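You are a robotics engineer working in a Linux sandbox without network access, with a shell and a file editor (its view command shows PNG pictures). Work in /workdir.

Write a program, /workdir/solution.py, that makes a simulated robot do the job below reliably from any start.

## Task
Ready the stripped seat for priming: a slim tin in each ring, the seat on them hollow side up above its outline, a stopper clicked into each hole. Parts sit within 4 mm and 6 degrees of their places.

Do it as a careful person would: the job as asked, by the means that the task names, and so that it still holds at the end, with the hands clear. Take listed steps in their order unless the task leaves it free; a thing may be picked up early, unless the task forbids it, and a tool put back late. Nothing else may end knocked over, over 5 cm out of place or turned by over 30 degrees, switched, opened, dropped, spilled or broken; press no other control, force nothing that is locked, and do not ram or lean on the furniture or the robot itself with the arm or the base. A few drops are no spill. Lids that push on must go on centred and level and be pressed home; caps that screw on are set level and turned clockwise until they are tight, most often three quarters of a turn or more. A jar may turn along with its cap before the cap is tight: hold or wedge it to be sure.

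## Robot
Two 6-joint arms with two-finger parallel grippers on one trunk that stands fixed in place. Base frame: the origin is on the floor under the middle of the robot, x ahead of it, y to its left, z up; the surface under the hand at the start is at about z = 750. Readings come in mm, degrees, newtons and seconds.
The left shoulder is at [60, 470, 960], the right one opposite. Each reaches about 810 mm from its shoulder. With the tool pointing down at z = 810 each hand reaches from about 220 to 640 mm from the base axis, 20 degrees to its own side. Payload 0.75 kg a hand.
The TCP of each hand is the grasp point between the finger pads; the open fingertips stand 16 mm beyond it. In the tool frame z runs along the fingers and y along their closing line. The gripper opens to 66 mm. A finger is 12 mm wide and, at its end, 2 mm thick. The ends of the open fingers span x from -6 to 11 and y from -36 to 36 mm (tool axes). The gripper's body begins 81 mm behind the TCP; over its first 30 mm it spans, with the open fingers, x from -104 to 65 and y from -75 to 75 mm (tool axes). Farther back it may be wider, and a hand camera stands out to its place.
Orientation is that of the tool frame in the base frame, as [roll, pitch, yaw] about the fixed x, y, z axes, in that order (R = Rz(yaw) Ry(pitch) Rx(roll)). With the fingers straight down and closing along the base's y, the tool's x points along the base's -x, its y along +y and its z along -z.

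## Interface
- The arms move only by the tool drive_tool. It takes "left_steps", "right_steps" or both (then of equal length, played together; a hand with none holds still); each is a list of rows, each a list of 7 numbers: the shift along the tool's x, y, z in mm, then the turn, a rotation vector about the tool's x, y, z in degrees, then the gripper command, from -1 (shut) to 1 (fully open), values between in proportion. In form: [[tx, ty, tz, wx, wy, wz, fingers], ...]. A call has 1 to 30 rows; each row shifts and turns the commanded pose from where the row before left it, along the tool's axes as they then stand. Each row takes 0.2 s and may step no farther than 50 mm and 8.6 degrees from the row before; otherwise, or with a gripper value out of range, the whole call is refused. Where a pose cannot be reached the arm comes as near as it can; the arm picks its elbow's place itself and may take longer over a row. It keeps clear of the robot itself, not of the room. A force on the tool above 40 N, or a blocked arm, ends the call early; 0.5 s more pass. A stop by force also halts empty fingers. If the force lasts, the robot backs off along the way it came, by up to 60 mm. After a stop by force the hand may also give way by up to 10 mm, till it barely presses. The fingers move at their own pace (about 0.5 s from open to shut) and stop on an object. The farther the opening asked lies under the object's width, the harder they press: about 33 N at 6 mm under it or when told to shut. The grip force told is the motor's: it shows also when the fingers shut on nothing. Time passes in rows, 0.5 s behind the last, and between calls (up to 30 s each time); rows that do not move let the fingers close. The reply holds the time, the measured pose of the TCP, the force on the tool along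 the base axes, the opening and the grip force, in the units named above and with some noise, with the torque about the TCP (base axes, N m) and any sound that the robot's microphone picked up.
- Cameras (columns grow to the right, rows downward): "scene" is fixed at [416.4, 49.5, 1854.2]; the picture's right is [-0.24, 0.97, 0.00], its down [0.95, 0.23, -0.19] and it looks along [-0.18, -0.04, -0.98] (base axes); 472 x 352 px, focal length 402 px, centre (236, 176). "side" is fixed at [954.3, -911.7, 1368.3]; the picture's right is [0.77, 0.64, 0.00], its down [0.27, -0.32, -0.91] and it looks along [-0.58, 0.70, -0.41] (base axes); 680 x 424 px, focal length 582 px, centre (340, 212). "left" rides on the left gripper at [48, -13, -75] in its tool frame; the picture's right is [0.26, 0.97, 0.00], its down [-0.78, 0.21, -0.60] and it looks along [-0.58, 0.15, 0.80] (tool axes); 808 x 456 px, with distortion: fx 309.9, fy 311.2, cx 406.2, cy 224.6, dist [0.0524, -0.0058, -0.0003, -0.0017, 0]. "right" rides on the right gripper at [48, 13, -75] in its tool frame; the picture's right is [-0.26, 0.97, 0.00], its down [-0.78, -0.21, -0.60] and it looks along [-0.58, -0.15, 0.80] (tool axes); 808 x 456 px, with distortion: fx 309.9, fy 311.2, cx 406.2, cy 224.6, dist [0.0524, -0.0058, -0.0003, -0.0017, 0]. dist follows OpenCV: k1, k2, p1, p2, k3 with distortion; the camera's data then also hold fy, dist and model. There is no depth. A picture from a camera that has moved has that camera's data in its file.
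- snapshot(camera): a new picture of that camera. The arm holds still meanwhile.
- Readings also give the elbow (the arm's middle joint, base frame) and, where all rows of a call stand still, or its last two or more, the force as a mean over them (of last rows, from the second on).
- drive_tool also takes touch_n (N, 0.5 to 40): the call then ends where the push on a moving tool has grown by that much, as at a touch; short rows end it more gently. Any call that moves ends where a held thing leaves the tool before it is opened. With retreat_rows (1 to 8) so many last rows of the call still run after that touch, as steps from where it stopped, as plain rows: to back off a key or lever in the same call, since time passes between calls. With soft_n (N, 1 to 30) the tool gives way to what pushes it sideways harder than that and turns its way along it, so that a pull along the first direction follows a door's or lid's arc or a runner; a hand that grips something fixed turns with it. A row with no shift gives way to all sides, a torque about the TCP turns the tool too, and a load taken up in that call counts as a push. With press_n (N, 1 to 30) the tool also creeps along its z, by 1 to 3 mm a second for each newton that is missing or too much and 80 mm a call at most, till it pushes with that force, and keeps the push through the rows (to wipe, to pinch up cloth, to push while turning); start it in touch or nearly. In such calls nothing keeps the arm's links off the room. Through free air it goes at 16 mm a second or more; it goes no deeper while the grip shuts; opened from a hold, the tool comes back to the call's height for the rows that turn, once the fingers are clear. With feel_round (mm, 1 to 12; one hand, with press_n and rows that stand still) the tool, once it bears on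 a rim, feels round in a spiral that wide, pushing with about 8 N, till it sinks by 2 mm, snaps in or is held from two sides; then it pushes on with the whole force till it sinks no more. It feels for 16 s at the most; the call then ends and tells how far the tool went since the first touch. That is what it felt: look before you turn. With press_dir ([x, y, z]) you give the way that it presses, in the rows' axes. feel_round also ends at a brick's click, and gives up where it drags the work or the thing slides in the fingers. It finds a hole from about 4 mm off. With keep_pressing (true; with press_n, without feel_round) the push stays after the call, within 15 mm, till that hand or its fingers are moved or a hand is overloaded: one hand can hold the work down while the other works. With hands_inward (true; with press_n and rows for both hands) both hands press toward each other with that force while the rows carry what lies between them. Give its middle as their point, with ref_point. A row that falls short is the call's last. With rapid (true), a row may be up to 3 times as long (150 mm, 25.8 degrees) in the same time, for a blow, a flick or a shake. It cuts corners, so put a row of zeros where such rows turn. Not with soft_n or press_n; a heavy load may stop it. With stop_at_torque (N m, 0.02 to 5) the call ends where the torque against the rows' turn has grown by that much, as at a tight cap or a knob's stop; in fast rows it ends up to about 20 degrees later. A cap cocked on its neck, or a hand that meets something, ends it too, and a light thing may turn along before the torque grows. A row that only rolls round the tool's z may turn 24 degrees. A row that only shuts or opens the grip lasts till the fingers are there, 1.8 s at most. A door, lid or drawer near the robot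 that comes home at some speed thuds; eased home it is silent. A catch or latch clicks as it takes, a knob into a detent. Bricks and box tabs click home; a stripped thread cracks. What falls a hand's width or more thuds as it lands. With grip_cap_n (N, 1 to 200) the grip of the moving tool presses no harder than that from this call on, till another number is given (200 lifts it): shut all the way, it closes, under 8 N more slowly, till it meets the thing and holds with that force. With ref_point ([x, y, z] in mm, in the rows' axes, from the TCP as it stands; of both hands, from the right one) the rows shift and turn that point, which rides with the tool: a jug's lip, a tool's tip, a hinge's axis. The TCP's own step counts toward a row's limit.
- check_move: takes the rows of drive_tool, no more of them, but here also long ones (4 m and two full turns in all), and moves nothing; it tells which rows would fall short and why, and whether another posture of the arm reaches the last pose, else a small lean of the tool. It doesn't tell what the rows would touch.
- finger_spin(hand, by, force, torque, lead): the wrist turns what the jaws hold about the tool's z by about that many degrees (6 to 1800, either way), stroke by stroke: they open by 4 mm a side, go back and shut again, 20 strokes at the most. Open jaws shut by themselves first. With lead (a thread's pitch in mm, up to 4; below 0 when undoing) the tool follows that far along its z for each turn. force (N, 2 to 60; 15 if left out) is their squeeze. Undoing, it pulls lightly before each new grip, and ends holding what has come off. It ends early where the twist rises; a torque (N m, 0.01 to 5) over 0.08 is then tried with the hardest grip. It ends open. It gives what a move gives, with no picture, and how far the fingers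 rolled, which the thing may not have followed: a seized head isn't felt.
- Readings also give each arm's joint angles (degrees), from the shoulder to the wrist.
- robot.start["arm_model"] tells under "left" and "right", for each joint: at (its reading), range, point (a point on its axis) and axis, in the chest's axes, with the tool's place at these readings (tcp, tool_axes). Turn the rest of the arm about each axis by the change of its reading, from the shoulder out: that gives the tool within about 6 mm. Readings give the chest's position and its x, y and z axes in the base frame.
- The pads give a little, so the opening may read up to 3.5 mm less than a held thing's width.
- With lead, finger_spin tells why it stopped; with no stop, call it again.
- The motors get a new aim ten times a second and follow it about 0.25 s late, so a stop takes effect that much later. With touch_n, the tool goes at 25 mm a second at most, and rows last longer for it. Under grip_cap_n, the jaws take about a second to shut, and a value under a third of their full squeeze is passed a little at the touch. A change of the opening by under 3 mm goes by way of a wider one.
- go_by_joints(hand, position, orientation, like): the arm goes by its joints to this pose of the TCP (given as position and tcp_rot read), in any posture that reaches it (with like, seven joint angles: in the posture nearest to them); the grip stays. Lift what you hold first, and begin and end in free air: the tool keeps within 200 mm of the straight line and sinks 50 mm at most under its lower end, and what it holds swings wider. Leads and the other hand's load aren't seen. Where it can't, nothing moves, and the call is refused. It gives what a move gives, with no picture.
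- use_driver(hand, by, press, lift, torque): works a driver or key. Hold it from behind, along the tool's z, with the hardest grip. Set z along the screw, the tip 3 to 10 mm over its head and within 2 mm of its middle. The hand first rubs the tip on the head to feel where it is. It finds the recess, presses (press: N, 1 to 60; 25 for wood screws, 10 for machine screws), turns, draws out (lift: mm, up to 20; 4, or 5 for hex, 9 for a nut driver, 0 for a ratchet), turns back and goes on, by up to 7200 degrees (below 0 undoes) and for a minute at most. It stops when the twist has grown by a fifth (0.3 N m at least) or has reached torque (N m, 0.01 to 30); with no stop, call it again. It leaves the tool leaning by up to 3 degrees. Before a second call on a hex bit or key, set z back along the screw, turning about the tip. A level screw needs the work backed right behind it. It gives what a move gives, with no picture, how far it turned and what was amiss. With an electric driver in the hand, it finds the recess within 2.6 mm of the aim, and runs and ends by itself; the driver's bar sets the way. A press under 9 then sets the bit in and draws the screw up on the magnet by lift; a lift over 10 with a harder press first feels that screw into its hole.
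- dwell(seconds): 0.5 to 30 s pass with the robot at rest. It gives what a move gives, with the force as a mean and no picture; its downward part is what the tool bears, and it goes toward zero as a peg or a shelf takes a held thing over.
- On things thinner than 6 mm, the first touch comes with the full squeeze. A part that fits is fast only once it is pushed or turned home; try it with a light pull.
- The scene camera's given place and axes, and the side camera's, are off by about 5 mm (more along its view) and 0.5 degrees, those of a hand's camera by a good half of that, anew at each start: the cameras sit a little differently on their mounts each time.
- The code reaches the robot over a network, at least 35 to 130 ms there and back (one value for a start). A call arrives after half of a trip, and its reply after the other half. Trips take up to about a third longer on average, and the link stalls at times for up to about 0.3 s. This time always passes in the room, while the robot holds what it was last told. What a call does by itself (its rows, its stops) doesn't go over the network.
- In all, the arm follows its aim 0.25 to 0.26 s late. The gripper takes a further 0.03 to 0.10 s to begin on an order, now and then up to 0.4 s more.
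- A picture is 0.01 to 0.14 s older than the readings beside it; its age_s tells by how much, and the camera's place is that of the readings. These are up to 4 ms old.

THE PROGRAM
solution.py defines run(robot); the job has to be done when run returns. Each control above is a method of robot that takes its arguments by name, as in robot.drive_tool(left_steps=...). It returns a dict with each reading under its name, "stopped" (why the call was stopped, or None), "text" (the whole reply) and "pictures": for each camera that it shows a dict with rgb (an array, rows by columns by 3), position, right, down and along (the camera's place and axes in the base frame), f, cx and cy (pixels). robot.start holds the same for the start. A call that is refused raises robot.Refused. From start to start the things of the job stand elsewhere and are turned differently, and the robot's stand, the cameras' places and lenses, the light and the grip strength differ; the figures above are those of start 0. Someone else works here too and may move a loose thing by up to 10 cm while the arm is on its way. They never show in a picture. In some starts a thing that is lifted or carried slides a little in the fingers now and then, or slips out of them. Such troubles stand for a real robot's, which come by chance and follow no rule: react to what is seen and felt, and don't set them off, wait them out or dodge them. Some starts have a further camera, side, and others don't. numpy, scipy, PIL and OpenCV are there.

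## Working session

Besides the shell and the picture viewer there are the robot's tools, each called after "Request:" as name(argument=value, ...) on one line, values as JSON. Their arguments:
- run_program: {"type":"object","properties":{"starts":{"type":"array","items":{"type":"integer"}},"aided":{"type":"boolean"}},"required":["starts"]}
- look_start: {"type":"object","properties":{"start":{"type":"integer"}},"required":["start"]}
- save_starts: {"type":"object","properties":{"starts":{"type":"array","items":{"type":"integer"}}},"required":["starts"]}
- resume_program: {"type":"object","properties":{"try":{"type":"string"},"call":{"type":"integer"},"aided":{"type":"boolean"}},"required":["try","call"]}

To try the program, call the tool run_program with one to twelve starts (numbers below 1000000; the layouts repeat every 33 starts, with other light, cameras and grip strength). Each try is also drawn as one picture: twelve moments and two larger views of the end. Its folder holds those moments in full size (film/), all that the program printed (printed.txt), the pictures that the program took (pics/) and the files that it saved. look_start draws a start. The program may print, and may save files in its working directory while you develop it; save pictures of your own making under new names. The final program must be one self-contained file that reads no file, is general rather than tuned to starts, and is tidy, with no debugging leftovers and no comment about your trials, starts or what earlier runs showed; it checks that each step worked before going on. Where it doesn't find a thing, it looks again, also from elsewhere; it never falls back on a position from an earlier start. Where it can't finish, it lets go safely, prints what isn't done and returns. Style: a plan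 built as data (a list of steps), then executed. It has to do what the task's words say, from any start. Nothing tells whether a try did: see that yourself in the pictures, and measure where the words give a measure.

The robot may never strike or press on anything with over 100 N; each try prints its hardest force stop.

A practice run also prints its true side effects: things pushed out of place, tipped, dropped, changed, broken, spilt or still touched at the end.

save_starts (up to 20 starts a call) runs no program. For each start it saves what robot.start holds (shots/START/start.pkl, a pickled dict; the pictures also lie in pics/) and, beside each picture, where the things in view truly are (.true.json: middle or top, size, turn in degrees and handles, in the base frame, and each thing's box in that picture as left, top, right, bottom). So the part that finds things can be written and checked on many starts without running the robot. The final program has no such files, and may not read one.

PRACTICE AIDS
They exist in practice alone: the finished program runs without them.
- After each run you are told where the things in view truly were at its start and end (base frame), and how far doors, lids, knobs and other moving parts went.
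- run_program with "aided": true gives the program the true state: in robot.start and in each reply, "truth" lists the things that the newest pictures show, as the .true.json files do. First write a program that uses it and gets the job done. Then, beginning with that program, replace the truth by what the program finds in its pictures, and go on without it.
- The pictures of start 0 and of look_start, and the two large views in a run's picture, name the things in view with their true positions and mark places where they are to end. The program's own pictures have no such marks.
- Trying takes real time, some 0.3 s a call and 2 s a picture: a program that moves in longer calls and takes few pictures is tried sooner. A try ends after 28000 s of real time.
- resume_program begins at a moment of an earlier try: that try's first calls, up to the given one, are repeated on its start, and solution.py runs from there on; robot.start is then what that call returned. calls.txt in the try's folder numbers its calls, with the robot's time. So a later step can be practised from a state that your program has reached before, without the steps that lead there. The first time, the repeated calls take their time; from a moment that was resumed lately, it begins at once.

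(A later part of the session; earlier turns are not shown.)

View /workdir/runs/028_start110/film.png

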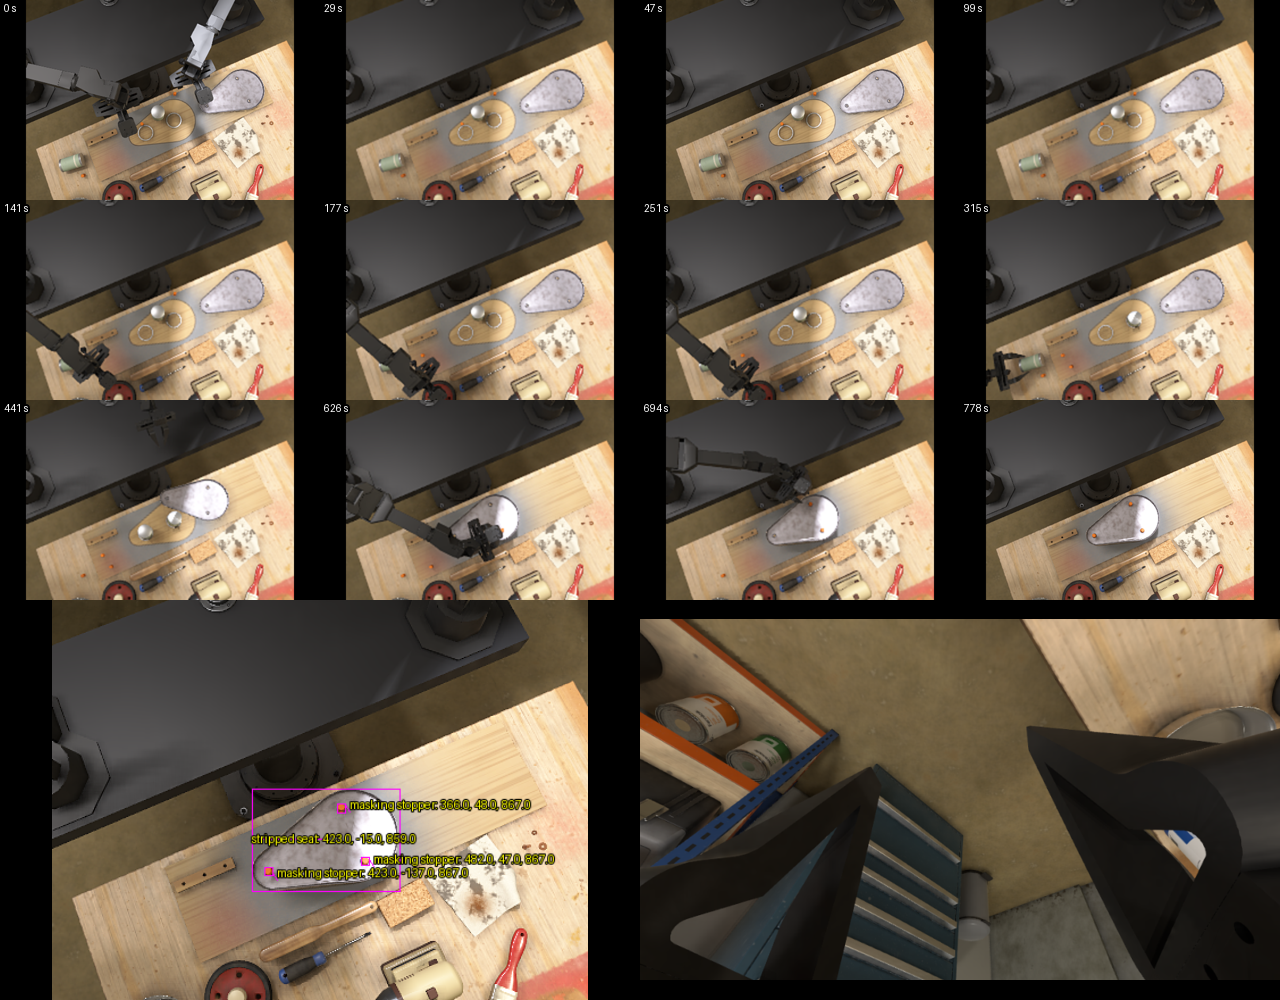

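```bash
cd /workdir && for s in 110 121 170 183 198 225; do echo "== $s $(ls runs/028_start$s/pics/*.png | wc -l): $(ls runs/028_start$s/pics | grep 'scene.png' | tr '\n' ' ')"; done; ls runs/028_start110/pics | grep png | sed -n '1,200p' | tr '\n' ' ' | cut -c1-1500
```

```text
== 110 101: 000_scene.png 007_scene.png 032_scene.png 150_scene.png 
== 121 149: 000_scene.png 006_scene.png 030_scene.png 181_scene.png 499_scene.png 
== 170 110: 000_scene.png 006_scene.png 031_scene.png 255_scene.png 
== 183 90: 000_scene.png 006_scene.png 031_scene.png 221_scene.png 
== 198 104: 000_scene.png 007_scene.png 032_scene.png 287_scene.png 
== 225 113: 000_scene.png 007_scene.png 032_scene.png 171_scene.png 
000_left.png 000_right.png 000_scene.png 000_side.png 007_scene.png 010_left.png 011_left.png 013_left.png 016_left.png 022_right.png 023_right.png 025_right.png 028_right.png 032_scene.png 034_right.png 036_right.png 039_right.png 042_right.png 045_right.png 051_left.png 056_right.png 059_right.png 061_right.png 065_right.png 067_right.png 075_right.png 077_right.png 081_right.png 092_right.png 094_right.png 098_right.png 100_right.png 108_right.png 110_right.png 114_right.png 124_right.png 129_left.png 132_left.png 134_left.png 142_left.png 150_scene.png 152_right.png 154_right.png 156_right.png 159_right.png 161_right.png 164_right.png 166_right.png 168_right.png 173_left.png 176_left.png 178_left.png 185_left.png 188_left.png 191_left.png 199_left.png 204_right.png 207_right.png 209_right.png 217_right.png 220_right.png 224_right.png 232_right.png 237_left.png 241_left.png 257_left.png 262_right.png 266_left.png 270_left.png 279_right.png 289_left.png 290_right.png 308_right.png 313_left.png 318_right.png 321_right.png 323_right.png 330_right.png 334_right.png 337_left.png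 342_right.png 354_right.png 367_right.png 373_right.png 376_right.png 378_right.png 385_right.png 388_right.png 391_left.png 396_right.png 407_right.png 413_right.png 416_right.png 418_right.png 425_right.png 427_right.png 430_left.png 436_right.png 448_right.png 453_right.png 459_left.png 
```

```bash
cd /workdir && cat > w18.py <<'EOF'
"""for each recovery: the last two hand pictures before it, the scene picture after it"""
import glob,cv2,sys,numpy as np
rows=[]
for run in sys.argv[1:]:
    fs=sorted(glob.glob(f'runs/{run}/pics/*.png'));sc=[k for k,f in enumerate(fs) if 'scene' in f][3:]
    for k in sc:
        ims=[]
        for f in (fs[k-3],fs[k-2],fs[k-1],fs[k]):
            im=cv2.imread(f);im=cv2.resize(im,(int(im.shape[1]*270/im.shape[0]),270));im=np.pad(im,((0,0),(0,max(0,480-im.shape[1])),(0,0)))[:,:480].copy()
            cv2.putText(im,run[4:]+' '+f.split('/')[-1][:-4],(4,16),0,0.55,(0,255,255),2);ims.append(im)
        rows.append(np.hstack(ims))
cv2.imwrite('v/w18.png',np.vstack(rows))
EOF
python w18.py 028_start110 028_start121 028_start225 && cp v/w18.png v/w18a.png && python w18.py 028_start170 028_start183 028_start198 && cp v/w18.png v/w18b.png
```

```text
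(no output)
```

View /workdir/v/w18a.png

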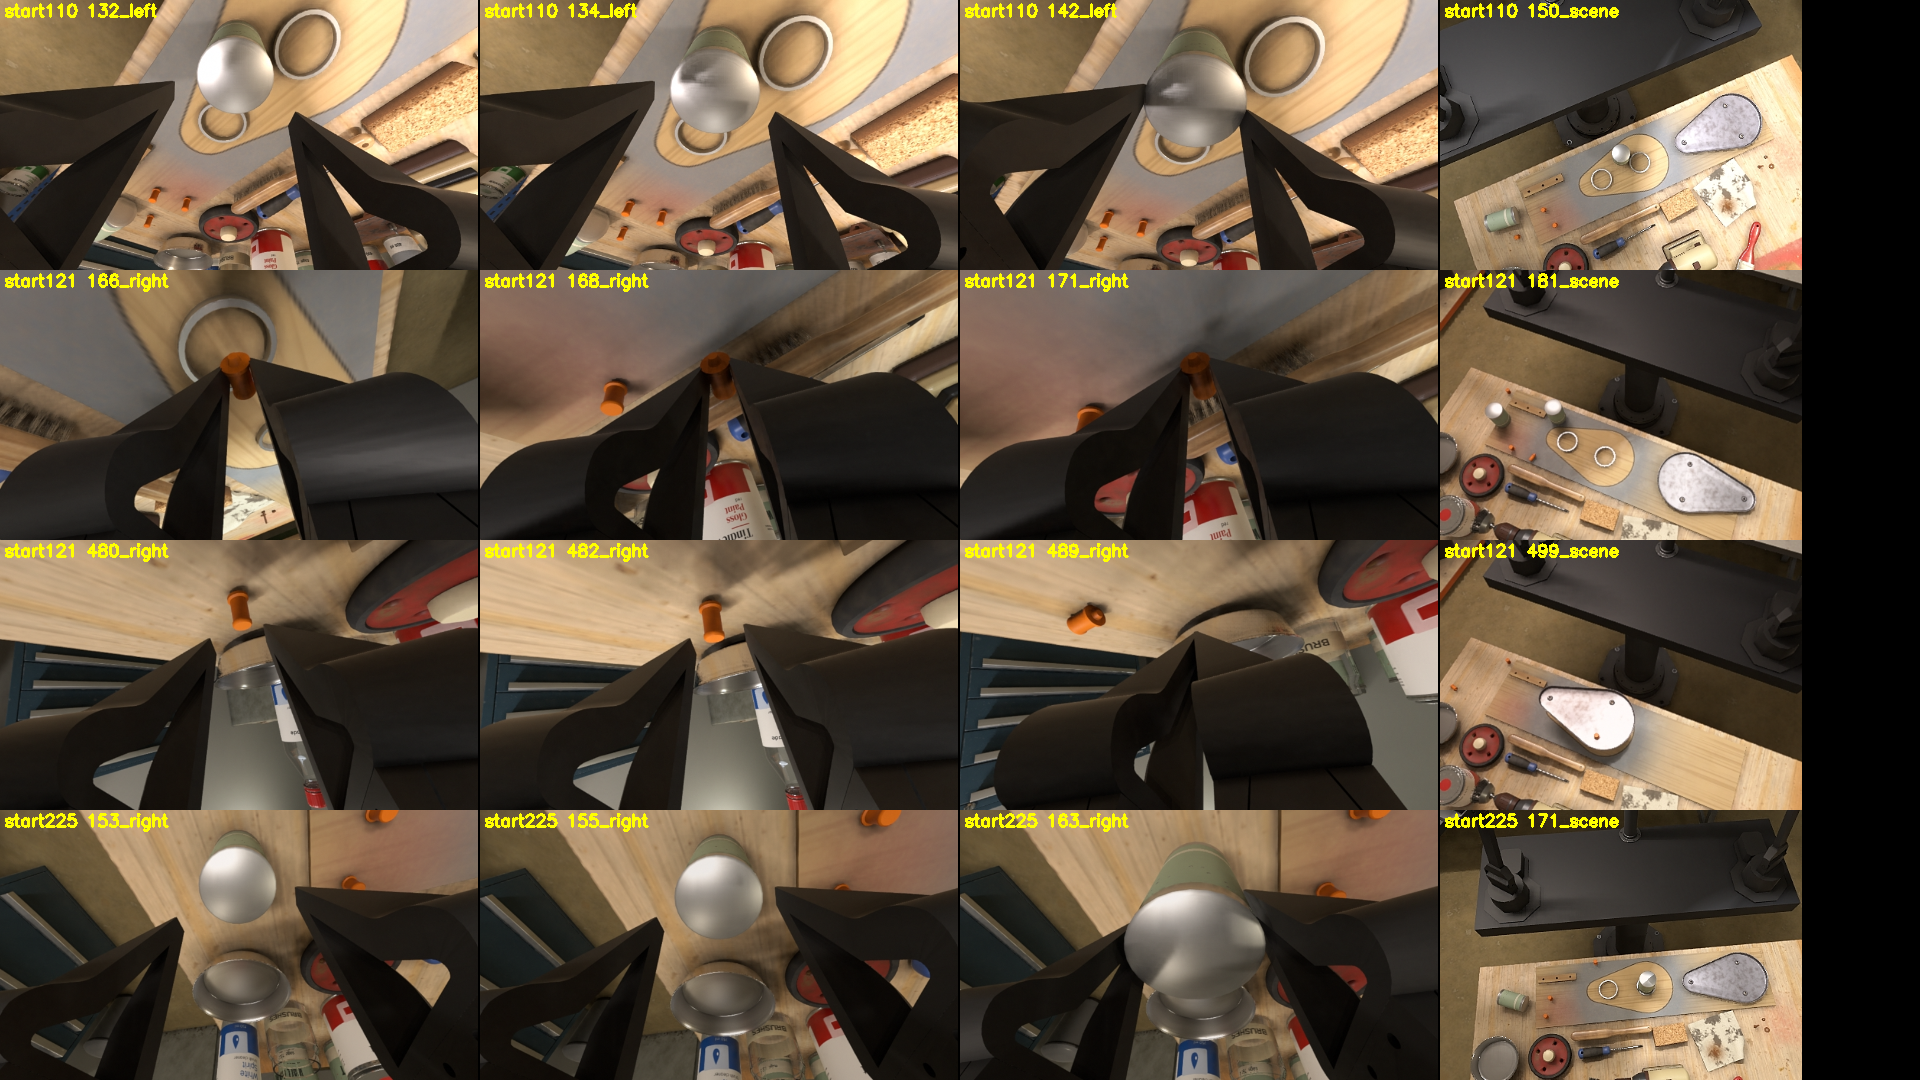

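View /workdir/v/w18b.png

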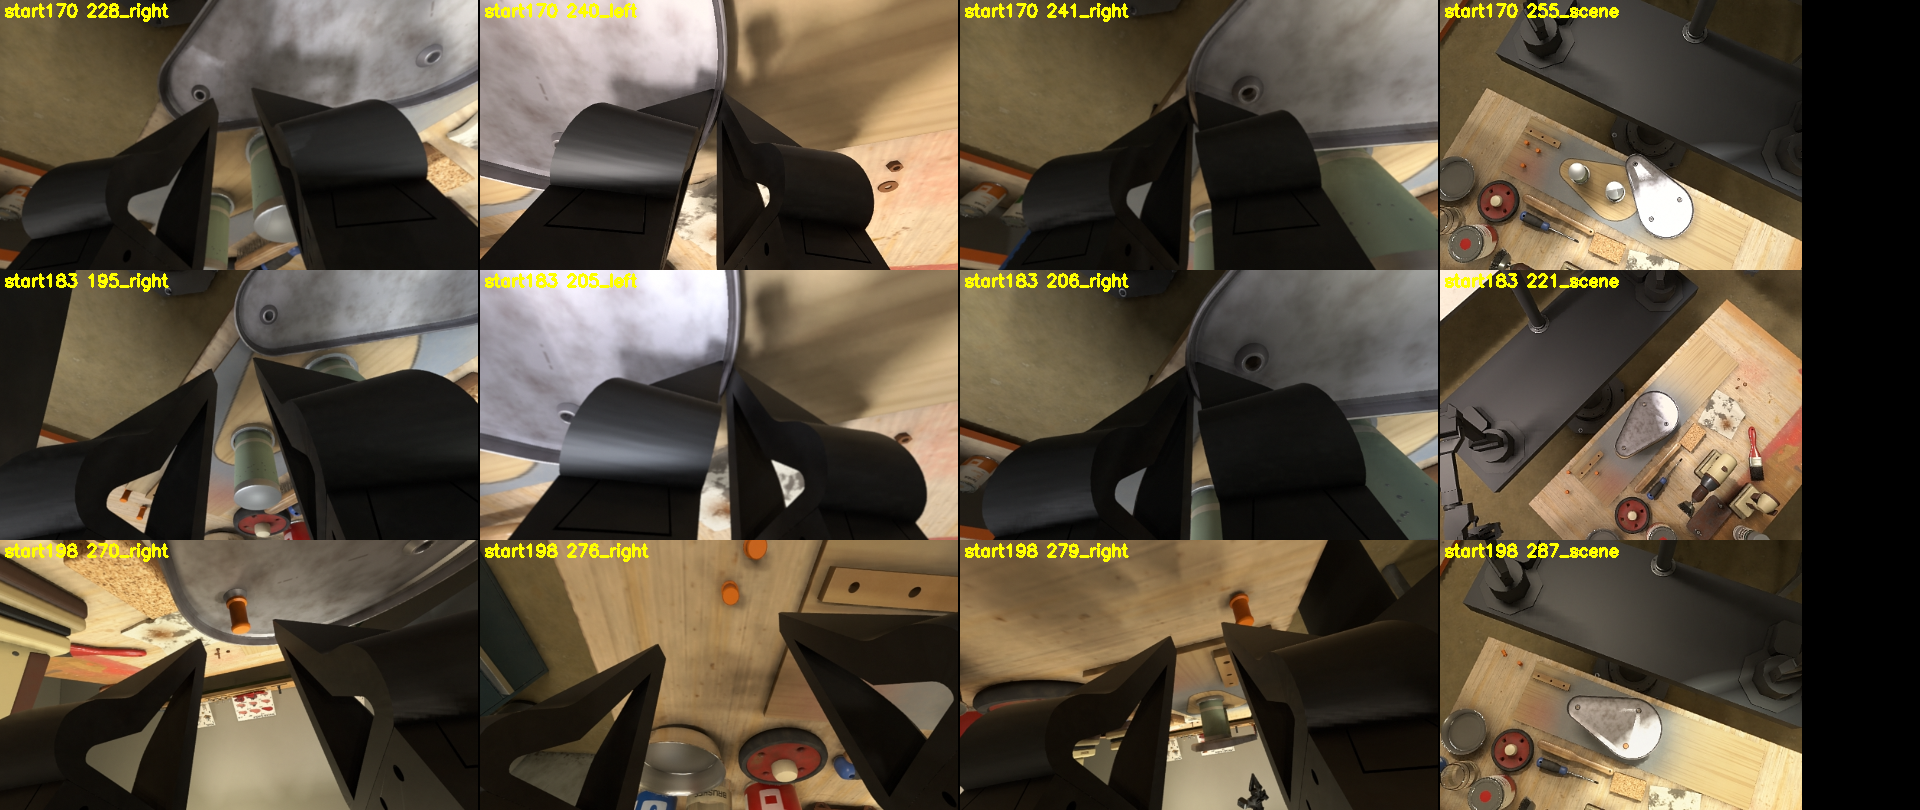

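```bash
cd /workdir && cat > w19.py <<'EOF'
import glob,cv2,sys,numpy as np
ims=[]
for d in sorted(glob.glob(f'runs/{sys.argv[1]}_start*')):
    im=cv2.imread(sorted(glob.glob(d+'/film/*.png'))[-1]);im=cv2.resize(im,(400,298));cv2.putText(im,d.split('_')[-1],(4,16),0,0.55,(0,255,255),2);ims.append(im)
ims+=[ims[0]*0]*(-len(ims)%4)
cv2.imwrite('v/w19.png',np.vstack([np.hstack(ims[k:k+4]) for k in range(0,len(ims),4)]))
EOF
python w19.py 028; python - <<'EOF'
import glob,cv2,numpy as np
ims=[]
for s,k in ((110,232),(124,None),(225,None)):
    fs=sorted(glob.glob(f'/workdir/runs/028_start{s}/pics/*_right.png'))
    f=fs[-3];im=cv2.imread(f);cv2.putText(im,f'{s} {f[-13:]}',(4,16),0,0.55,(0,255,255),2);ims.append(im)
cv2.imwrite('/workdir/v/w20.png',cv2.resize(np.hstack(ims),None,fx=0.7,fy=0.7))
EOF
```

```text
(no output)
```

View /workdir/v/w19.png

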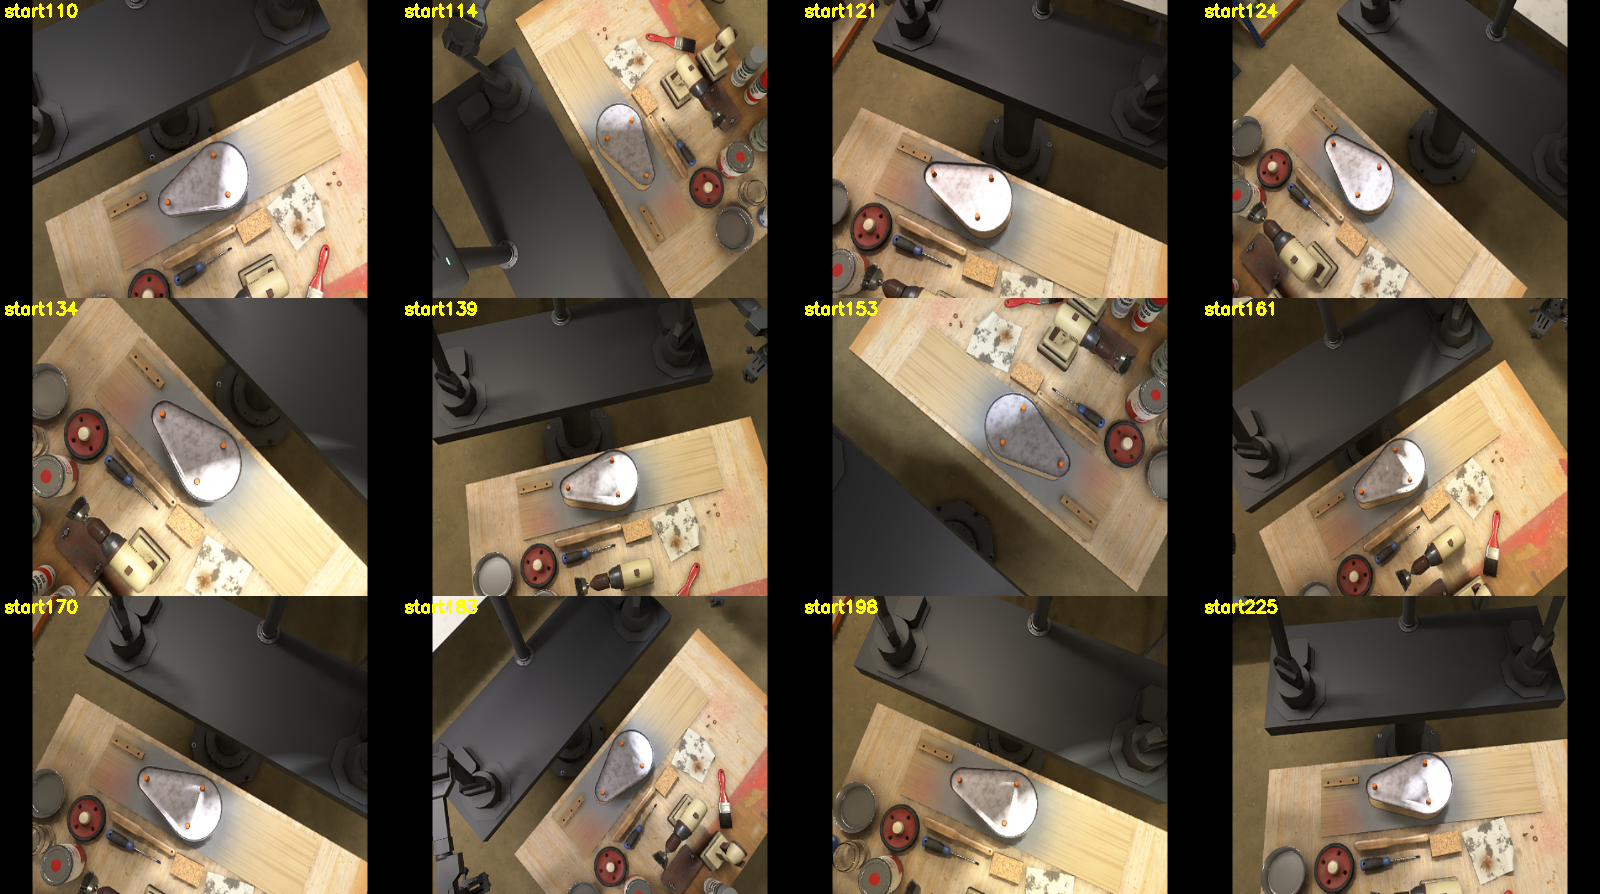

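View /workdir/v/w20.png

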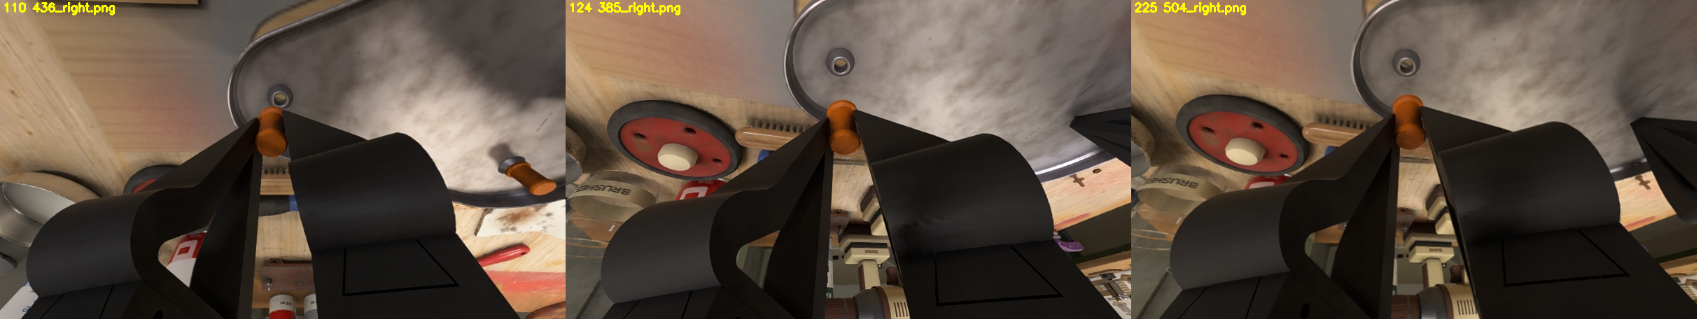

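```bash
cd /workdir && cat > w20.py <<'EOF'
import glob,cv2,sys,numpy as np
ims=[]
for run in sys.argv[1:]:
    fs=sorted(glob.glob(f'runs/{run}/pics/*.png'));n=[int(f.split('/')[-1].split('_')[0]) for f in fs]
    k=[k for k in range(8,len(fs)-1) if 'left' in fs[k] and 'right' in fs[k+1] and n[k+1]==n[k]+1][-1]
    f=[f for f in fs[:k] if 'right' in f][-1];im=cv2.imread(f);cv2.putText(im,f'{run} {f[-13:]}',(4,16),0,0.55,(0,255,255),2);ims.append(im)
cv2.imwrite('v/w20.png',cv2.resize(np.hstack(ims),None,fx=0.7,fy=0.7))
EOF
python w20.py 028_start110 028_start124 028_start225
```

```text
(no output)
```

View /workdir/v/w20.png

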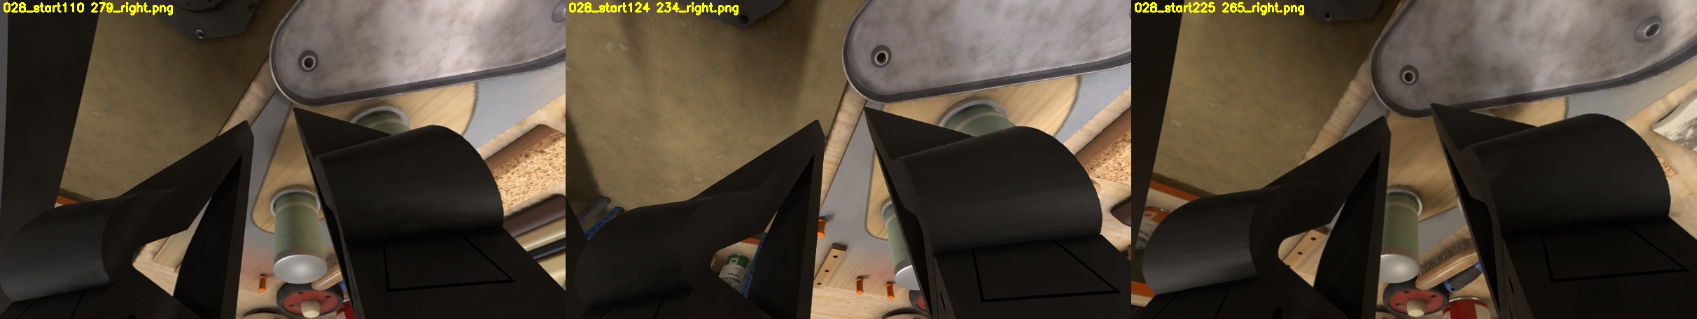

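Request:
run_program(starts=[331,333,334,336,338,339,340,342,343,344,346,347])

```text
start 331: the program ran to its end; ended at 669 s after 387 calls; force stops 0; side effects: none; picture: runs/029_start331/film.png
truly, at the start (base frame, mm): stripped seat middle [442.0, 310.0, 767.0], turned -106.0 degrees; slim tin middle [539.0, -132.0, 805.0], turned -140.0 degrees; slim tin middle [486.0, -263.0, 805.0], turned -127.0 degrees; masking stopper middle [578.0, 5.0, 772.0], turned -95.0 degrees; masking stopper middle [392.0, 30.0, 772.0], turned -142.0 degrees; masking stopper middle [396.0, -40.0, 772.0], turned -108.0 degrees; spraying board middle [472.0, 70.0, 759.0], turned -90.0 degrees; wire brush middle [622.0, -95.0, 770.0], turned -90.0 degrees; flat screwdriver middle [675.0, -100.0, 765.0], turned 92.0 degrees; sanding block middle [645.0, 100.0, 765.0], turned -86.0 degrees; cordless drill wire brush middle [780.0, -113.0, 952.0], turned to 0.0 degrees (shut 0.0, open 360.0)
truly, at the end (base frame, mm): stripped seat middle [470.0, -17.0, 859.0], turned -90.0 degrees; slim tin middle [473.0, 42.0, 805.0], turned -125.0 degrees; slim tin middle [472.0, -93.0, 805.0], turned -113.0 degrees; masking stopper middle [529.0, 45.0, 867.0], turned -34.0 degrees; masking stopper middle [469.0, -138.0, 867.0], turned -126.0 degrees; masking stopper middle [413.0, 46.0, 867.0], turned -123.0 degrees
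truly, parts that move: cordless drill wire brush turns from 0 (shut) to 360 (open) degrees: 0 at the start, 0 to 0 on the way, 0 at the end; cordless drill gear slider slides from 0 (shut) to 14 (open) mm: 0 at the start, 0 to 0 on the way, 0 at the end; cordless drill reversing slider slides from 0 (shut) to 6 (open) mm: 0 at the start, 0 to 0 on the way, 0 at the end; cordless drill trigger slides from 0 (shut) to 9 (open) mm: -0 at the start, -0 to -0 on the way, -0 at the end
Done: the seat is ready for priming.

start 333: the program ran to its end; ended at 567 s after 316 calls; force stops 0; side effects: none; picture: runs/029_start333/film.png
truly, at the start (base frame, mm): stripped seat middle [422.0, 328.0, 767.0], turned -90.0 degrees; slim tin middle [468.0, -134.0, 805.0], turned -117.0 degrees; slim tin middle [416.0, -329.0, 805.0], turned -136.0 degrees; masking stopper middle [347.0, -382.0, 763.0], turned 57.0 degrees; masking stopper middle [304.0, -64.0, 763.0], turned -131.0 degrees; masking stopper middle [483.0, -197.0, 772.0], turned 118.0 degrees; wire brush middle [572.0, -95.0, 770.0], turned -90.0 degrees; spraying board middle [422.0, 70.0, 759.0], turned -90.0 degrees; flat screwdriver middle [625.0, -100.0, 765.0], turned 92.0 degrees; hub cap middle [625.0, -300.0, 782.0], turned -70.0 degrees; cordless drill wire brush middle [730.0, -113.0, 952.0], turned to 0.0 degrees (shut 0.0, open 360.0); tricycle wheel middle [625.0, -300.0, 765.0], turned -70.0 degrees; sanding block middle [595.0, 100.0, 765.0], turned -86.0 degrees
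truly, at the end (base frame, mm): stripped seat middle [422.0, -16.0, 859.0], turned -91.0 degrees; slim tin middle [422.0, 44.0, 805.0], turned -102.0 degrees; slim tin middle [421.0, -93.0, 805.0], turned -106.0 degrees; masking stopper middle [420.0, -138.0, 867.0], turned 88.0 degrees; masking stopper middle [481.0, 45.0, 867.0], turned -148.0 degrees; masking stopper middle [365.0, 47.0, 867.0], turned 48.0 degrees; rusty nut middle [575.0, 435.0, 752.0], turned -90.0 degrees
truly, parts that move: cordless drill wire brush turns from 0 (shut) to 360 (open) degrees: 0 at the start, 0 to 0 on the way, 0 at the end; cordless drill gear slider slides from 0 (shut) to 14 (open) mm: 0 at the start, 0 to 0 on the way, 0 at the end; cordless drill reversing slider slides from 0 (shut) to 6 (open) mm: 0 at the start, 0 to 0 on the way, 0 at the end; cordless drill trigger slides from 0 (shut) to 9 (open) mm: -0 at the start, -0 to -0 on the way, -0 at the end
Done: the seat is ready for priming.

start 334: the program ran to its end; ended at 614 s after 376 calls; force stops 0; side effects: none; picture: runs/029_start334/film.png
truly, at the start (base frame, mm): stripped seat middle [522.0, 227.0, 767.0], turned -90.0 degrees; slim tin middle [453.0, -42.0, 805.0], turned -94.0 degrees; slim tin middle [524.0, -385.0, 805.0], turned -152.0 degrees; masking stopper middle [416.0, -143.0, 772.0], turned 72.0 degrees; masking stopper middle [415.0, -233.0, 772.0], turned -23.0 degrees; masking stopper middle [488.0, -148.0, 772.0], turned -123.0 degrees; spraying board middle [522.0, -30.0, 759.0], turned -90.0 degrees
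truly, at the end (base frame, mm): stripped seat middle [521.0, -115.0, 859.0], turned -90.0 degrees; slim tin middle [523.0, -57.0, 805.0], turned -94.0 degrees; slim tin middle [522.0, -193.0, 805.0], turned -137.0 degrees; masking stopper middle [463.0, -52.0, 867.0], turned 149.0 degrees; masking stopper middle [520.0, -237.0, 867.0], turned -21.0 degrees; masking stopper middle [579.0, -53.0, 867.0], turned -28.0 degrees
truly, parts that move: cordless drill gear slider slides from 0 (shut) to 14 (open) mm: 0 at the start, 0 to 0 on the way, 0 at the end; cordless drill reversing slider slides from 0 (shut) to 6 (open) mm: 0 at the start, 0 to 0 on the way, 0 at the end; cordless drill trigger slides from 0 (shut) to 9 (open) mm: -0 at the start, -0 to -0 on the way, -0 at the end; cordless drill wire brush turns from 0 (shut) to 360 (open) degrees: 0 at the start, 0 to 0 on the way, 0 at the end
Done: the seat is ready for priming.

start 336: the program ran to its end; ended at 1116 s after 581 calls; force stops 0; side effects: none; picture: runs/029_start336/film.png
truly, at the start (base frame, mm): stripped seat middle [472.0, 228.0, 767.0], turned -90.0 degrees; slim tin middle [453.0, -518.0, 796.0], turned -57.0 degrees; slim tin middle [481.0, -129.0, 805.0], turned -111.0 degrees; masking stopper middle [548.0, -101.0, 772.0], turned -142.0 degrees; masking stopper middle [419.0, -117.0, 772.0], turned 65.0 degrees; masking stopper middle [444.0, -336.0, 772.0], turned 93.0 degrees; spraying board middle [472.0, -30.0, 759.0], turned -90.0 degrees; wire brush middle [622.0, -195.0, 770.0], turned -90.0 degrees; sanding block middle [645.0, 0.0, 765.0], turned -86.0 degrees
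truly, at the end (base frame, mm): stripped seat middle [472.0, -116.0, 859.0], turned -90.0 degrees; slim tin middle [474.0, -193.0, 805.0], turned -27.0 degrees; slim tin middle [474.0, -58.0, 805.0], turned -111.0 degrees; masking stopper middle [530.0, -54.0, 867.0], turned 122.0 degrees; masking stopper middle [414.0, -53.0, 867.0], turned 165.0 degrees; masking stopper middle [471.0, -237.0, 867.0], turned 106.0 degrees
truly, parts that move: cordless drill gear slider slides from 0 (shut) to 14 (open) mm: 0 at the start, 0 to 0 on the way, 0 at the end; cordless drill reversing slider slides from 0 (shut) to 6 (open) mm: 0 at the start, 0 to 0 on the way, 0 at the end; cordless drill trigger slides from 0 (shut) to 9 (open) mm: -0 at the start, -0 to -0 on the way, -0 at the end; cordless drill wire brush turns from 0 (shut) to 360 (open) degrees: 0 at the start, 0 to 0 on the way, 0 at the end
Not yet so that the seat lies on the tins: the seat was stopped or lost on its way.
Not yet so that the seat lies on the tins: the seat was stopped or lost on its way.
Not yet so that the seat lies on the tins: the seat does not come up level.
Done: the seat is ready for priming.

start 338: the program ran to its end; ended at 762 s after 469 calls; force stops 0; side effects: none; picture: runs/029_start338/film.png
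truly, at the start (base frame, mm): stripped seat middle [568.0, 428.0, 767.0], turned 94.0 degrees; slim tin middle [470.0, -104.0, 805.0], turned -96.0 degrees; slim tin middle [550.0, -435.0, 796.0], turned -132.0 degrees; masking stopper middle [624.0, -154.0, 772.0], turned -127.0 degrees; masking stopper middle [468.0, -235.0, 772.0], turned 100.0 degrees; masking stopper middle [573.0, -187.0, 772.0], turned -162.0 degrees; spraying board middle [572.0, 70.0, 759.0], turned -90.0 degrees; wire brush middle [722.0, -95.0, 770.0], turned -90.0 degrees
truly, at the end (base frame, mm): stripped seat middle [572.0, -15.0, 859.0], turned -90.0 degrees; slim tin middle [573.0, 42.0, 805.0], turned -111.0 degrees; slim tin middle [572.0, -93.0, 805.0], turned -134.0 degrees; masking stopper middle [630.0, 47.0, 867.0], turned -70.0 degrees; masking stopper middle [571.0, -136.0, 867.0], turned 102.0 degrees; masking stopper middle [514.0, 48.0, 867.0], turned -105.0 degrees
truly, parts that move: cordless drill gear slider slides from 0 (shut) to 14 (open) mm: 0 at the start, 0 to 0 on the way, 0 at the end; cordless drill reversing slider slides from 0 (shut) to 6 (open) mm: 0 at the start, 0 to 0 on the way, 0 at the end; cordless drill trigger slides from 0 (shut) to 9 (open) mm: -0 at the start, -0 to -0 on the way, -0 at the end; cordless drill wire brush turns from 0 (shut) to 360 (open) degrees: 0 at the start, 0 to 0 on the way, 0 at the end
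Not yet so that a tin stands in each ring: the tin is not where it was.
Done: the seat is ready for priming.

start 339: the program ran to its end; ended at 1028 s after 583 calls; force stops 0; side effects: none; picture: runs/029_start339/film.png
truly, at the start (base frame, mm): stripped seat middle [522.0, 377.0, 767.0], turned -90.0 degrees; slim tin middle [585.0, -102.0, 805.0], turned -42.0 degrees; slim tin middle [567.0, -262.0, 805.0], turned -90.0 degrees; masking stopper middle [486.0, 151.0, 772.0], turned 41.0 degrees; masking stopper middle [496.0, -367.0, 763.0], turned -94.0 degrees; masking stopper middle [588.0, -30.0, 772.0], turned 173.0 degrees; spraying board middle [522.0, 120.0, 759.0], turned -90.0 degrees; sanding block middle [695.0, 150.0, 765.0], turned -86.0 degrees; wire brush middle [672.0, -45.0, 770.0], turned -90.0 degrees
truly, at the end (base frame, mm): stripped seat middle [522.0, 35.0, 859.0], turned -90.0 degrees; slim tin middle [522.0, 91.0, 805.0], turned -43.0 degrees; slim tin middle [522.0, -44.0, 805.0], turned -60.0 degrees; masking stopper middle [581.0, 97.0, 867.0], turned 12.0 degrees; masking stopper middle [522.0, -87.0, 867.0], turned 91.0 degrees; masking stopper middle [465.0, 98.0, 867.0], turned -171.0 degrees
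truly, parts that move: cordless drill gear slider slides from 0 (shut) to 14 (open) mm: 0 at the start, 0 to 0 on the way, 0 at the end; cordless drill reversing slider slides from 0 (shut) to 6 (open) mm: 0 at the start, 0 to 0 on the way, 0 at the end; cordless drill trigger slides from 0 (shut) to 9 (open) mm: -0 at the start, -0 to -0 on the way, -0 at the end; cordless drill wire brush turns from 0 (shut) to 360 (open) degrees: 0 at the start, 0 to 0 on the way, 0 at the end
Not yet so that a stopper is clicked into the far rear hole: the stopper is not where it was.
Done: the seat is ready for priming.

start 340: the program ran to its end; ended at 745 s after 397 calls; force stops 0; side effects: none; picture: runs/029_start340/film.png
truly, at the start (base frame, mm): stripped seat middle [423.0, 300.0, 767.0], turned 91.0 degrees; slim tin middle [488.0, -286.0, 805.0], turned -179.0 degrees; slim tin middle [362.0, -159.0, 805.0], turned -68.0 degrees; masking stopper middle [343.0, -455.0, 763.0], turned -154.0 degrees; masking stopper middle [488.0, -207.0, 772.0], turned -56.0 degrees; masking stopper middle [381.0, -50.0, 772.0], turned 50.0 degrees; spraying board middle [422.0, 20.0, 759.0], turned -90.0 degrees; wire brush middle [572.0, -145.0, 770.0], turned -90.0 degrees; flat screwdriver middle [625.0, -150.0, 765.0], turned 92.0 degrees; sanding block middle [595.0, 50.0, 765.0], turned -86.0 degrees; cordless drill wire brush middle [730.0, -163.0, 952.0], turned to 0.0 degrees (shut 0.0, open 360.0); hub cap middle [625.0, -350.0, 782.0], turned -70.0 degrees; cordless drill gear slider middle [730.0, -8.0, 988.0], slid to 0.0 (shut 0.0, open 14.0); cordless drill trigger middle [730.0, -23.0, 904.0], slid to -0.0 (shut 0.0, open 9.0);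 cordless drill middle [730.0, -18.0, 896.0], turned -90.0 degrees; tricycle wheel middle [625.0, -350.0, 765.0], turned -70.0 degrees
truly, at the end (base frame, mm): stripped seat middle [423.0, -66.0, 859.0], turned -90.0 degrees; slim tin middle [423.0, -143.0, 805.0], turned -164.0 degrees; slim tin middle [422.0, -9.0, 805.0], turned -68.0 degrees; masking stopper middle [423.0, -187.0, 867.0], turned -124.0 degrees; masking stopper middle [364.0, -4.0, 867.0], turned -132.0 degrees; masking stopper middle [480.0, -3.0, 867.0], turned 134.0 degrees; steel parts dish middle [625.0, -518.0, 771.0], turned -90.0 degrees
truly, parts that move: cordless drill wire brush turns from 0 (shut) to 360 (open) degrees: 0 at the start, 0 to 0 on the way, 0 at the end; cordless drill gear slider slides from 0 (shut) to 14 (open) mm: 0 at the start, 0 to 0 on the way, 0 at the end; cordless drill trigger slides from 0 (shut) to 9 (open) mm: -0 at the start, -0 to -0 on the way, -0 at the end; cordless drill reversing slider slides from 0 (shut) to 6 (open) mm: 0 at the start, 0 to 0 on the way, 0 at the end
Done: the seat is ready for priming.

start 342: the program ran to its end; ended at 707 s after 377 calls; force stops 0; side effects: none; picture: runs/029_start342/film.png
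truly, at the start (base frame, mm): stripped seat middle [337.0, 303.0, 767.0], turned -100.0 degrees; slim tin middle [366.0, -216.0, 805.0], turned 144.0 degrees; slim tin middle [354.0, -316.0, 805.0], turned 57.0 degrees; masking stopper middle [408.0, 21.0, 772.0], turned -87.0 degrees; masking stopper middle [400.0, -97.0, 772.0], turned 47.0 degrees; masking stopper middle [277.0, -122.0, 772.0], turned -42.0 degrees; wire brush middle [522.0, -145.0, 770.0], turned -90.0 degrees; spraying board middle [372.0, 20.0, 759.0], turned -90.0 degrees; cordless drill wire brush middle [680.0, -163.0, 952.0], turned to 0.0 degrees (shut 0.0, open 360.0); flat screwdriver middle [575.0, -150.0, 765.0], turned 92.0 degrees; hub cap middle [575.0, -350.0, 782.0], turned -70.0 degrees; sanding block middle [545.0, 50.0, 765.0], turned -86.0 degrees; tricycle wheel middle [575.0, -350.0, 765.0], turned -70.0 degrees; cordless drill gear slider middle [680.0, -8.0, 988.0], slid to 0.0 (shut 0.0, open 14.0); cotton rag middle [576.0, 217.0, 756.0], its own corners [[620.0, 257.0, 753.0], [671.0, 157.0, 753.0], [518.0, 119.0, 753.0], [485.0, 283.0, 753.0]], 94% lying open; cordless drill middle [680.0, -18.0, 896.0], turned -90.0 degrees
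truly, at the end (base frame, mm): stripped seat middle [373.0, -67.0, 859.0], turned -91.0 degrees; slim tin middle [372.0, -142.0, 805.0], turned 144.0 degrees; slim tin middle [373.0, -8.0, 805.0], turned 87.0 degrees; masking stopper middle [432.0, -5.0, 867.0], turned 57.0 degrees; masking stopper middle [371.0, -188.0, 867.0], turned 60.0 degrees; masking stopper middle [316.0, -3.0, 867.0], turned -117.0 degrees; steel parts dish middle [575.0, -518.0, 771.0], turned -90.0 degrees; lid middle [715.0, -560.0, 985.0], turned -110.0 degrees
truly, parts that move: cordless drill wire brush turns from 0 (shut) to 360 (open) degrees: 0 at the start, 0 to 0 on the way, 0 at the end; cordless drill gear slider slides from 0 (shut) to 14 (open) mm: 0 at the start, 0 to 0 on the way, 0 at the end; cordless drill reversing slider slides from 0 (shut) to 6 (open) mm: 0 at the start, 0 to 0 on the way, 0 at the end; cordless drill trigger slides from 0 (shut) to 9 (open) mm: -0 at the start, -0 to -0 on the way, -0 at the end
Done: the seat is ready for priming.

start 343: the program ran to its end; ended at 758 s after 420 calls; force stops 0; side effects: none; picture: runs/029_start343/film.png
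truly, at the start (base frame, mm): stripped seat middle [479.0, 257.0, 767.0], turned 109.0 degrees; slim tin middle [539.0, -31.0, 805.0], turned -44.0 degrees; slim tin middle [525.0, -268.0, 805.0], turned -50.0 degrees; masking stopper middle [458.0, 38.0, 772.0], turned 54.0 degrees; masking stopper middle [518.0, -416.0, 763.0], turned 67.0 degrees; masking stopper middle [457.0, -1.0, 772.0], turned 136.0 degrees; spraying board middle [522.0, 70.0, 759.0], turned -90.0 degrees; wire brush middle [672.0, -95.0, 770.0], turned -90.0 degrees; sanding block middle [695.0, 100.0, 765.0], turned -86.0 degrees; hub cap middle [725.0, -300.0, 782.0], turned -70.0 degrees; tricycle wheel middle [725.0, -300.0, 765.0], turned -70.0 degrees
truly, at the end (base frame, mm): stripped seat middle [522.0, -16.0, 859.0], turned -92.0 degrees; slim tin middle [524.0, 42.0, 805.0], turned -14.0 degrees; slim tin middle [521.0, -92.0, 805.0], turned -34.0 degrees; masking stopper middle [582.0, 44.0, 867.0], turned 162.0 degrees; masking stopper middle [466.0, 48.0, 867.0], turned 45.0 degrees; masking stopper middle [518.0, -138.0, 867.0], turned 152.0 degrees
truly, parts that move: cordless drill gear slider slides from 0 (shut) to 14 (open) mm: 0 at the start, 0 to 0 on the way, 0 at the end; cordless drill trigger slides from 0 (shut) to 9 (open) mm: -0 at the start, -0 to -0 on the way, -0 at the end; cordless drill wire brush turns from 0 (shut) to 360 (open) degrees: 0 at the start, 0 to 0 on the way, 0 at the end; cordless drill reversing slider slides from 0 (shut) to 6 (open) mm: 0 at the start, 0 to 0 on the way, 0 at the end
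Not yet so that the seat lies on the tins: the seat was stopped or lost on its way.
Done: the seat is ready for priming.

start 344: the program ran to its end; ended at 653 s after 393 calls; force stops 0; side effects: none; picture: runs/029_start344/film.png
truly, at the start (base frame, mm): stripped seat middle [472.0, 328.0, 767.0], turned -90.0 degrees; slim tin middle [402.0, -111.0, 805.0], turned -176.0 degrees; slim tin middle [524.0, -167.0, 805.0], turned 53.0 degrees; masking stopper middle [457.0, 38.0, 772.0], turned -27.0 degrees; masking stopper middle [354.0, -33.0, 763.0], turned 60.0 degrees; masking stopper middle [555.0, -82.0, 772.0], turned -96.0 degrees; spraying board middle [472.0, 70.0, 759.0], turned -90.0 degrees; sanding block middle [645.0, 100.0, 765.0], turned -86.0 degrees; cotton rag middle [676.0, 267.0, 756.0], its own corners [[720.0, 307.0, 753.0], [771.0, 207.0, 753.0], [618.0, 169.0, 753.0], [585.0, 333.0, 753.0]], 94% lying open; rusty bolt middle [645.0, 400.0, 764.0], turned -90.0 degrees; rusty nut middle [625.0, 435.0, 752.0], turned -90.0 degrees; cordless drill gear slider middle [780.0, 42.0, 988.0], slid to 0.0 (shut 0.0, open 14.0); rusty washer middle [660.0, 438.0, 751.0], turned -90.0 degrees
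truly, at the end (base frame, mm): stripped seat middle [473.0, -15.0, 859.0], turned -92.0 degrees; slim tin middle [473.0, -93.0, 805.0], turned -176.0 degrees; slim tin middle [472.0, 42.0, 805.0], turned 68.0 degrees; masking stopper middle [417.0, 49.0, 867.0], turned -47.0 degrees; masking stopper middle [533.0, 46.0, 867.0], turned 75.0 degrees; masking stopper middle [469.0, -136.0, 867.0], turned -10.0 degrees
truly, parts that move: cordless drill gear slider slides from 0 (shut) to 14 (open) mm: 0 at the start, 0 to 0 on the way, 0 at the end; cordless drill reversing slider slides from 0 (shut) to 6 (open) mm: 0 at the start, 0 to 0 on the way, 0 at the end; cordless drill trigger slides from 0 (shut) to 9 (open) mm: -0 at the start, -0 to -0 on the way, -0 at the end; cordless drill wire brush turns from 0 (shut) to 360 (open) degrees: 0 at the start, 0 to 0 on the way, 0 at the end
Done: the seat is ready for priming.

start 346: the program ran to its end; ended at 626 s after 324 calls; force stops 0; side effects: none; picture: runs/029_start346/film.png
truly, at the start (base frame, mm): stripped seat middle [422.0, 328.0, 767.0], turned -90.0 degrees; slim tin middle [343.0, -158.0, 805.0], turned 162.0 degrees; slim tin middle [462.0, -188.0, 805.0], turned 149.0 degrees; masking stopper middle [449.0, -310.0, 772.0], turned 53.0 degrees; masking stopper middle [424.0, -83.0, 772.0], turned 51.0 degrees; masking stopper middle [364.0, -415.0, 763.0], turned -118.0 degrees; spraying board middle [422.0, 70.0, 759.0], turned -90.0 degrees; wire brush middle [572.0, -95.0, 770.0], turned -90.0 degrees; flat screwdriver middle [625.0, -100.0, 765.0], turned 92.0 degrees; cordless drill wire brush middle [730.0, -113.0, 952.0], turned to 0.0 degrees (shut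 0.0, open 360.0); hub cap middle [625.0, -300.0, 782.0], turned -70.0 degrees; sanding block middle [595.0, 100.0, 765.0], turned -86.0 degrees; tricycle wheel middle [625.0, -300.0, 765.0], turned -70.0 degrees; cordless drill gear slider middle [730.0, 42.0, 988.0], slid to 0.0 (shut 0.0, open 14.0); cotton rag middle [626.0, 267.0, 756.0], its own corners [[670.0, 307.0, 753.0], [721.0, 207.0, 753.0], [568.0, 169.0, 753.0], [535.0, 333.0, 753.0]], 94% lying open; cordless drill trigger middle [730.0, 27.0, 904.0], slid to -0.0 (shut 0.0, open 9.0)
truly, at the end (base frame, mm): stripped seat middle [422.0, -16.0, 859.0], turned -91.0 degrees; slim tin middle [423.0, -93.0, 805.0], turned 162.0 degrees; slim tin middle [422.0, 42.0, 805.0], turned 148.0 degrees; masking stopper middle [365.0, 47.0, 867.0], turned 43.0 degrees; masking stopper middle [481.0, 46.0, 867.0], turned 37.0 degrees; masking stopper middle [421.0, -138.0, 867.0], turned -119.0 degrees; rusty nut middle [575.0, 435.0, 752.0], turned -90.0 degrees
truly, parts that move: cordless drill wire brush turns from 0 (shut) to 360 (open) degrees: 0 at the start, 0 to 0 on the way, 0 at the end; cordless drill gear slider slides from 0 (shut) to 14 (open) mm: 0 at the start, 0 to 0 on the way, 0 at the end; cordless drill trigger slides from 0 (shut) to 9 (open) mm: -0 at the start, -0 to -0 on the way, -0 at the end; cordless drill reversing slider slides from 0 (shut) to 6 (open) mm: 0 at the start, 0 to 0 on the way, 0 at the end
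Done: the seat is ready for priming.

start 347: the program ran to its end; ended at 567 s after 320 calls; force stops 0; side effects: none; picture: runs/029_start347/film.png
truly, at the start (base frame, mm): stripped seat middle [422.0, 277.0, 767.0], turned -90.0 degrees; slim tin middle [404.0, -477.0, 796.0], turned 33.0 degrees; slim tin middle [370.0, -225.0, 805.0], turned 7.0 degrees; masking stopper middle [443.0, -208.0, 772.0], turned -57.0 degrees; masking stopper middle [311.0, -422.0, 763.0], turned 11.0 degrees; masking stopper middle [297.0, -171.0, 763.0], turned 162.0 degrees; spraying board middle [422.0, 20.0, 759.0], turned -90.0 degrees; wire brush middle [572.0, -145.0, 770.0], turned -90.0 degrees; sanding block middle [595.0, 50.0, 765.0], turned -86.0 degrees; flat screwdriver middle [625.0, -150.0, 765.0], turned 92.0 degrees; hub cap middle [625.0, -350.0, 782.0], turned -70.0 degrees; cordless drill wire brush middle [730.0, -163.0, 952.0], turned to 0.0 degrees (shut 0.0, open 360.0); tricycle wheel middle [625.0, -350.0, 765.0], turned -70.0 degrees; cordless drill middle [730.0, -18.0, 896.0], turned -90.0 degrees; cordless drill reversing slider middle [733.0, 1.0, 908.0], slid to 0.0 (shut 0.0, open 6.0); cordless drill trigger middle [730.0, -23.0, 904.0], slid to -0.0 (shut 0.0, open 9.0)
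truly, at the end (base frame, mm): stripped seat middle [421.0, -66.0, 859.0], turned -90.0 degrees; slim tin middle [423.0, -7.0, 805.0], turned 78.0 degrees; slim tin middle [422.0, -143.0, 805.0], turned 21.0 degrees; masking stopper middle [479.0, -4.0, 867.0], turned 3.0 degrees; masking stopper middle [420.0, -188.0, 867.0], turned 26.0 degrees; masking stopper middle [363.0, -3.0, 867.0], turned -122.0 degrees; steel parts dish middle [625.0, -518.0, 771.0], turned -90.0 degrees
truly, parts that move: cordless drill wire brush turns from 0 (shut) to 360 (open) degrees: 0 at the start, 0 to 0 on the way, 0 at the end; cordless drill reversing slider slides from 0 (shut) to 6 (open) mm: 0 at the start, 0 to 0 on the way, 0 at the end; cordless drill trigger slides from 0 (shut) to 9 (open) mm: -0 at the start, -0 to -0 on the way, -0 at the end; cordless drill gear slider slides from 0 (shut) to 14 (open) mm: 0 at the start, 0 to 0 on the way, 0 at the end
Done: the seat is ready for priming.
```

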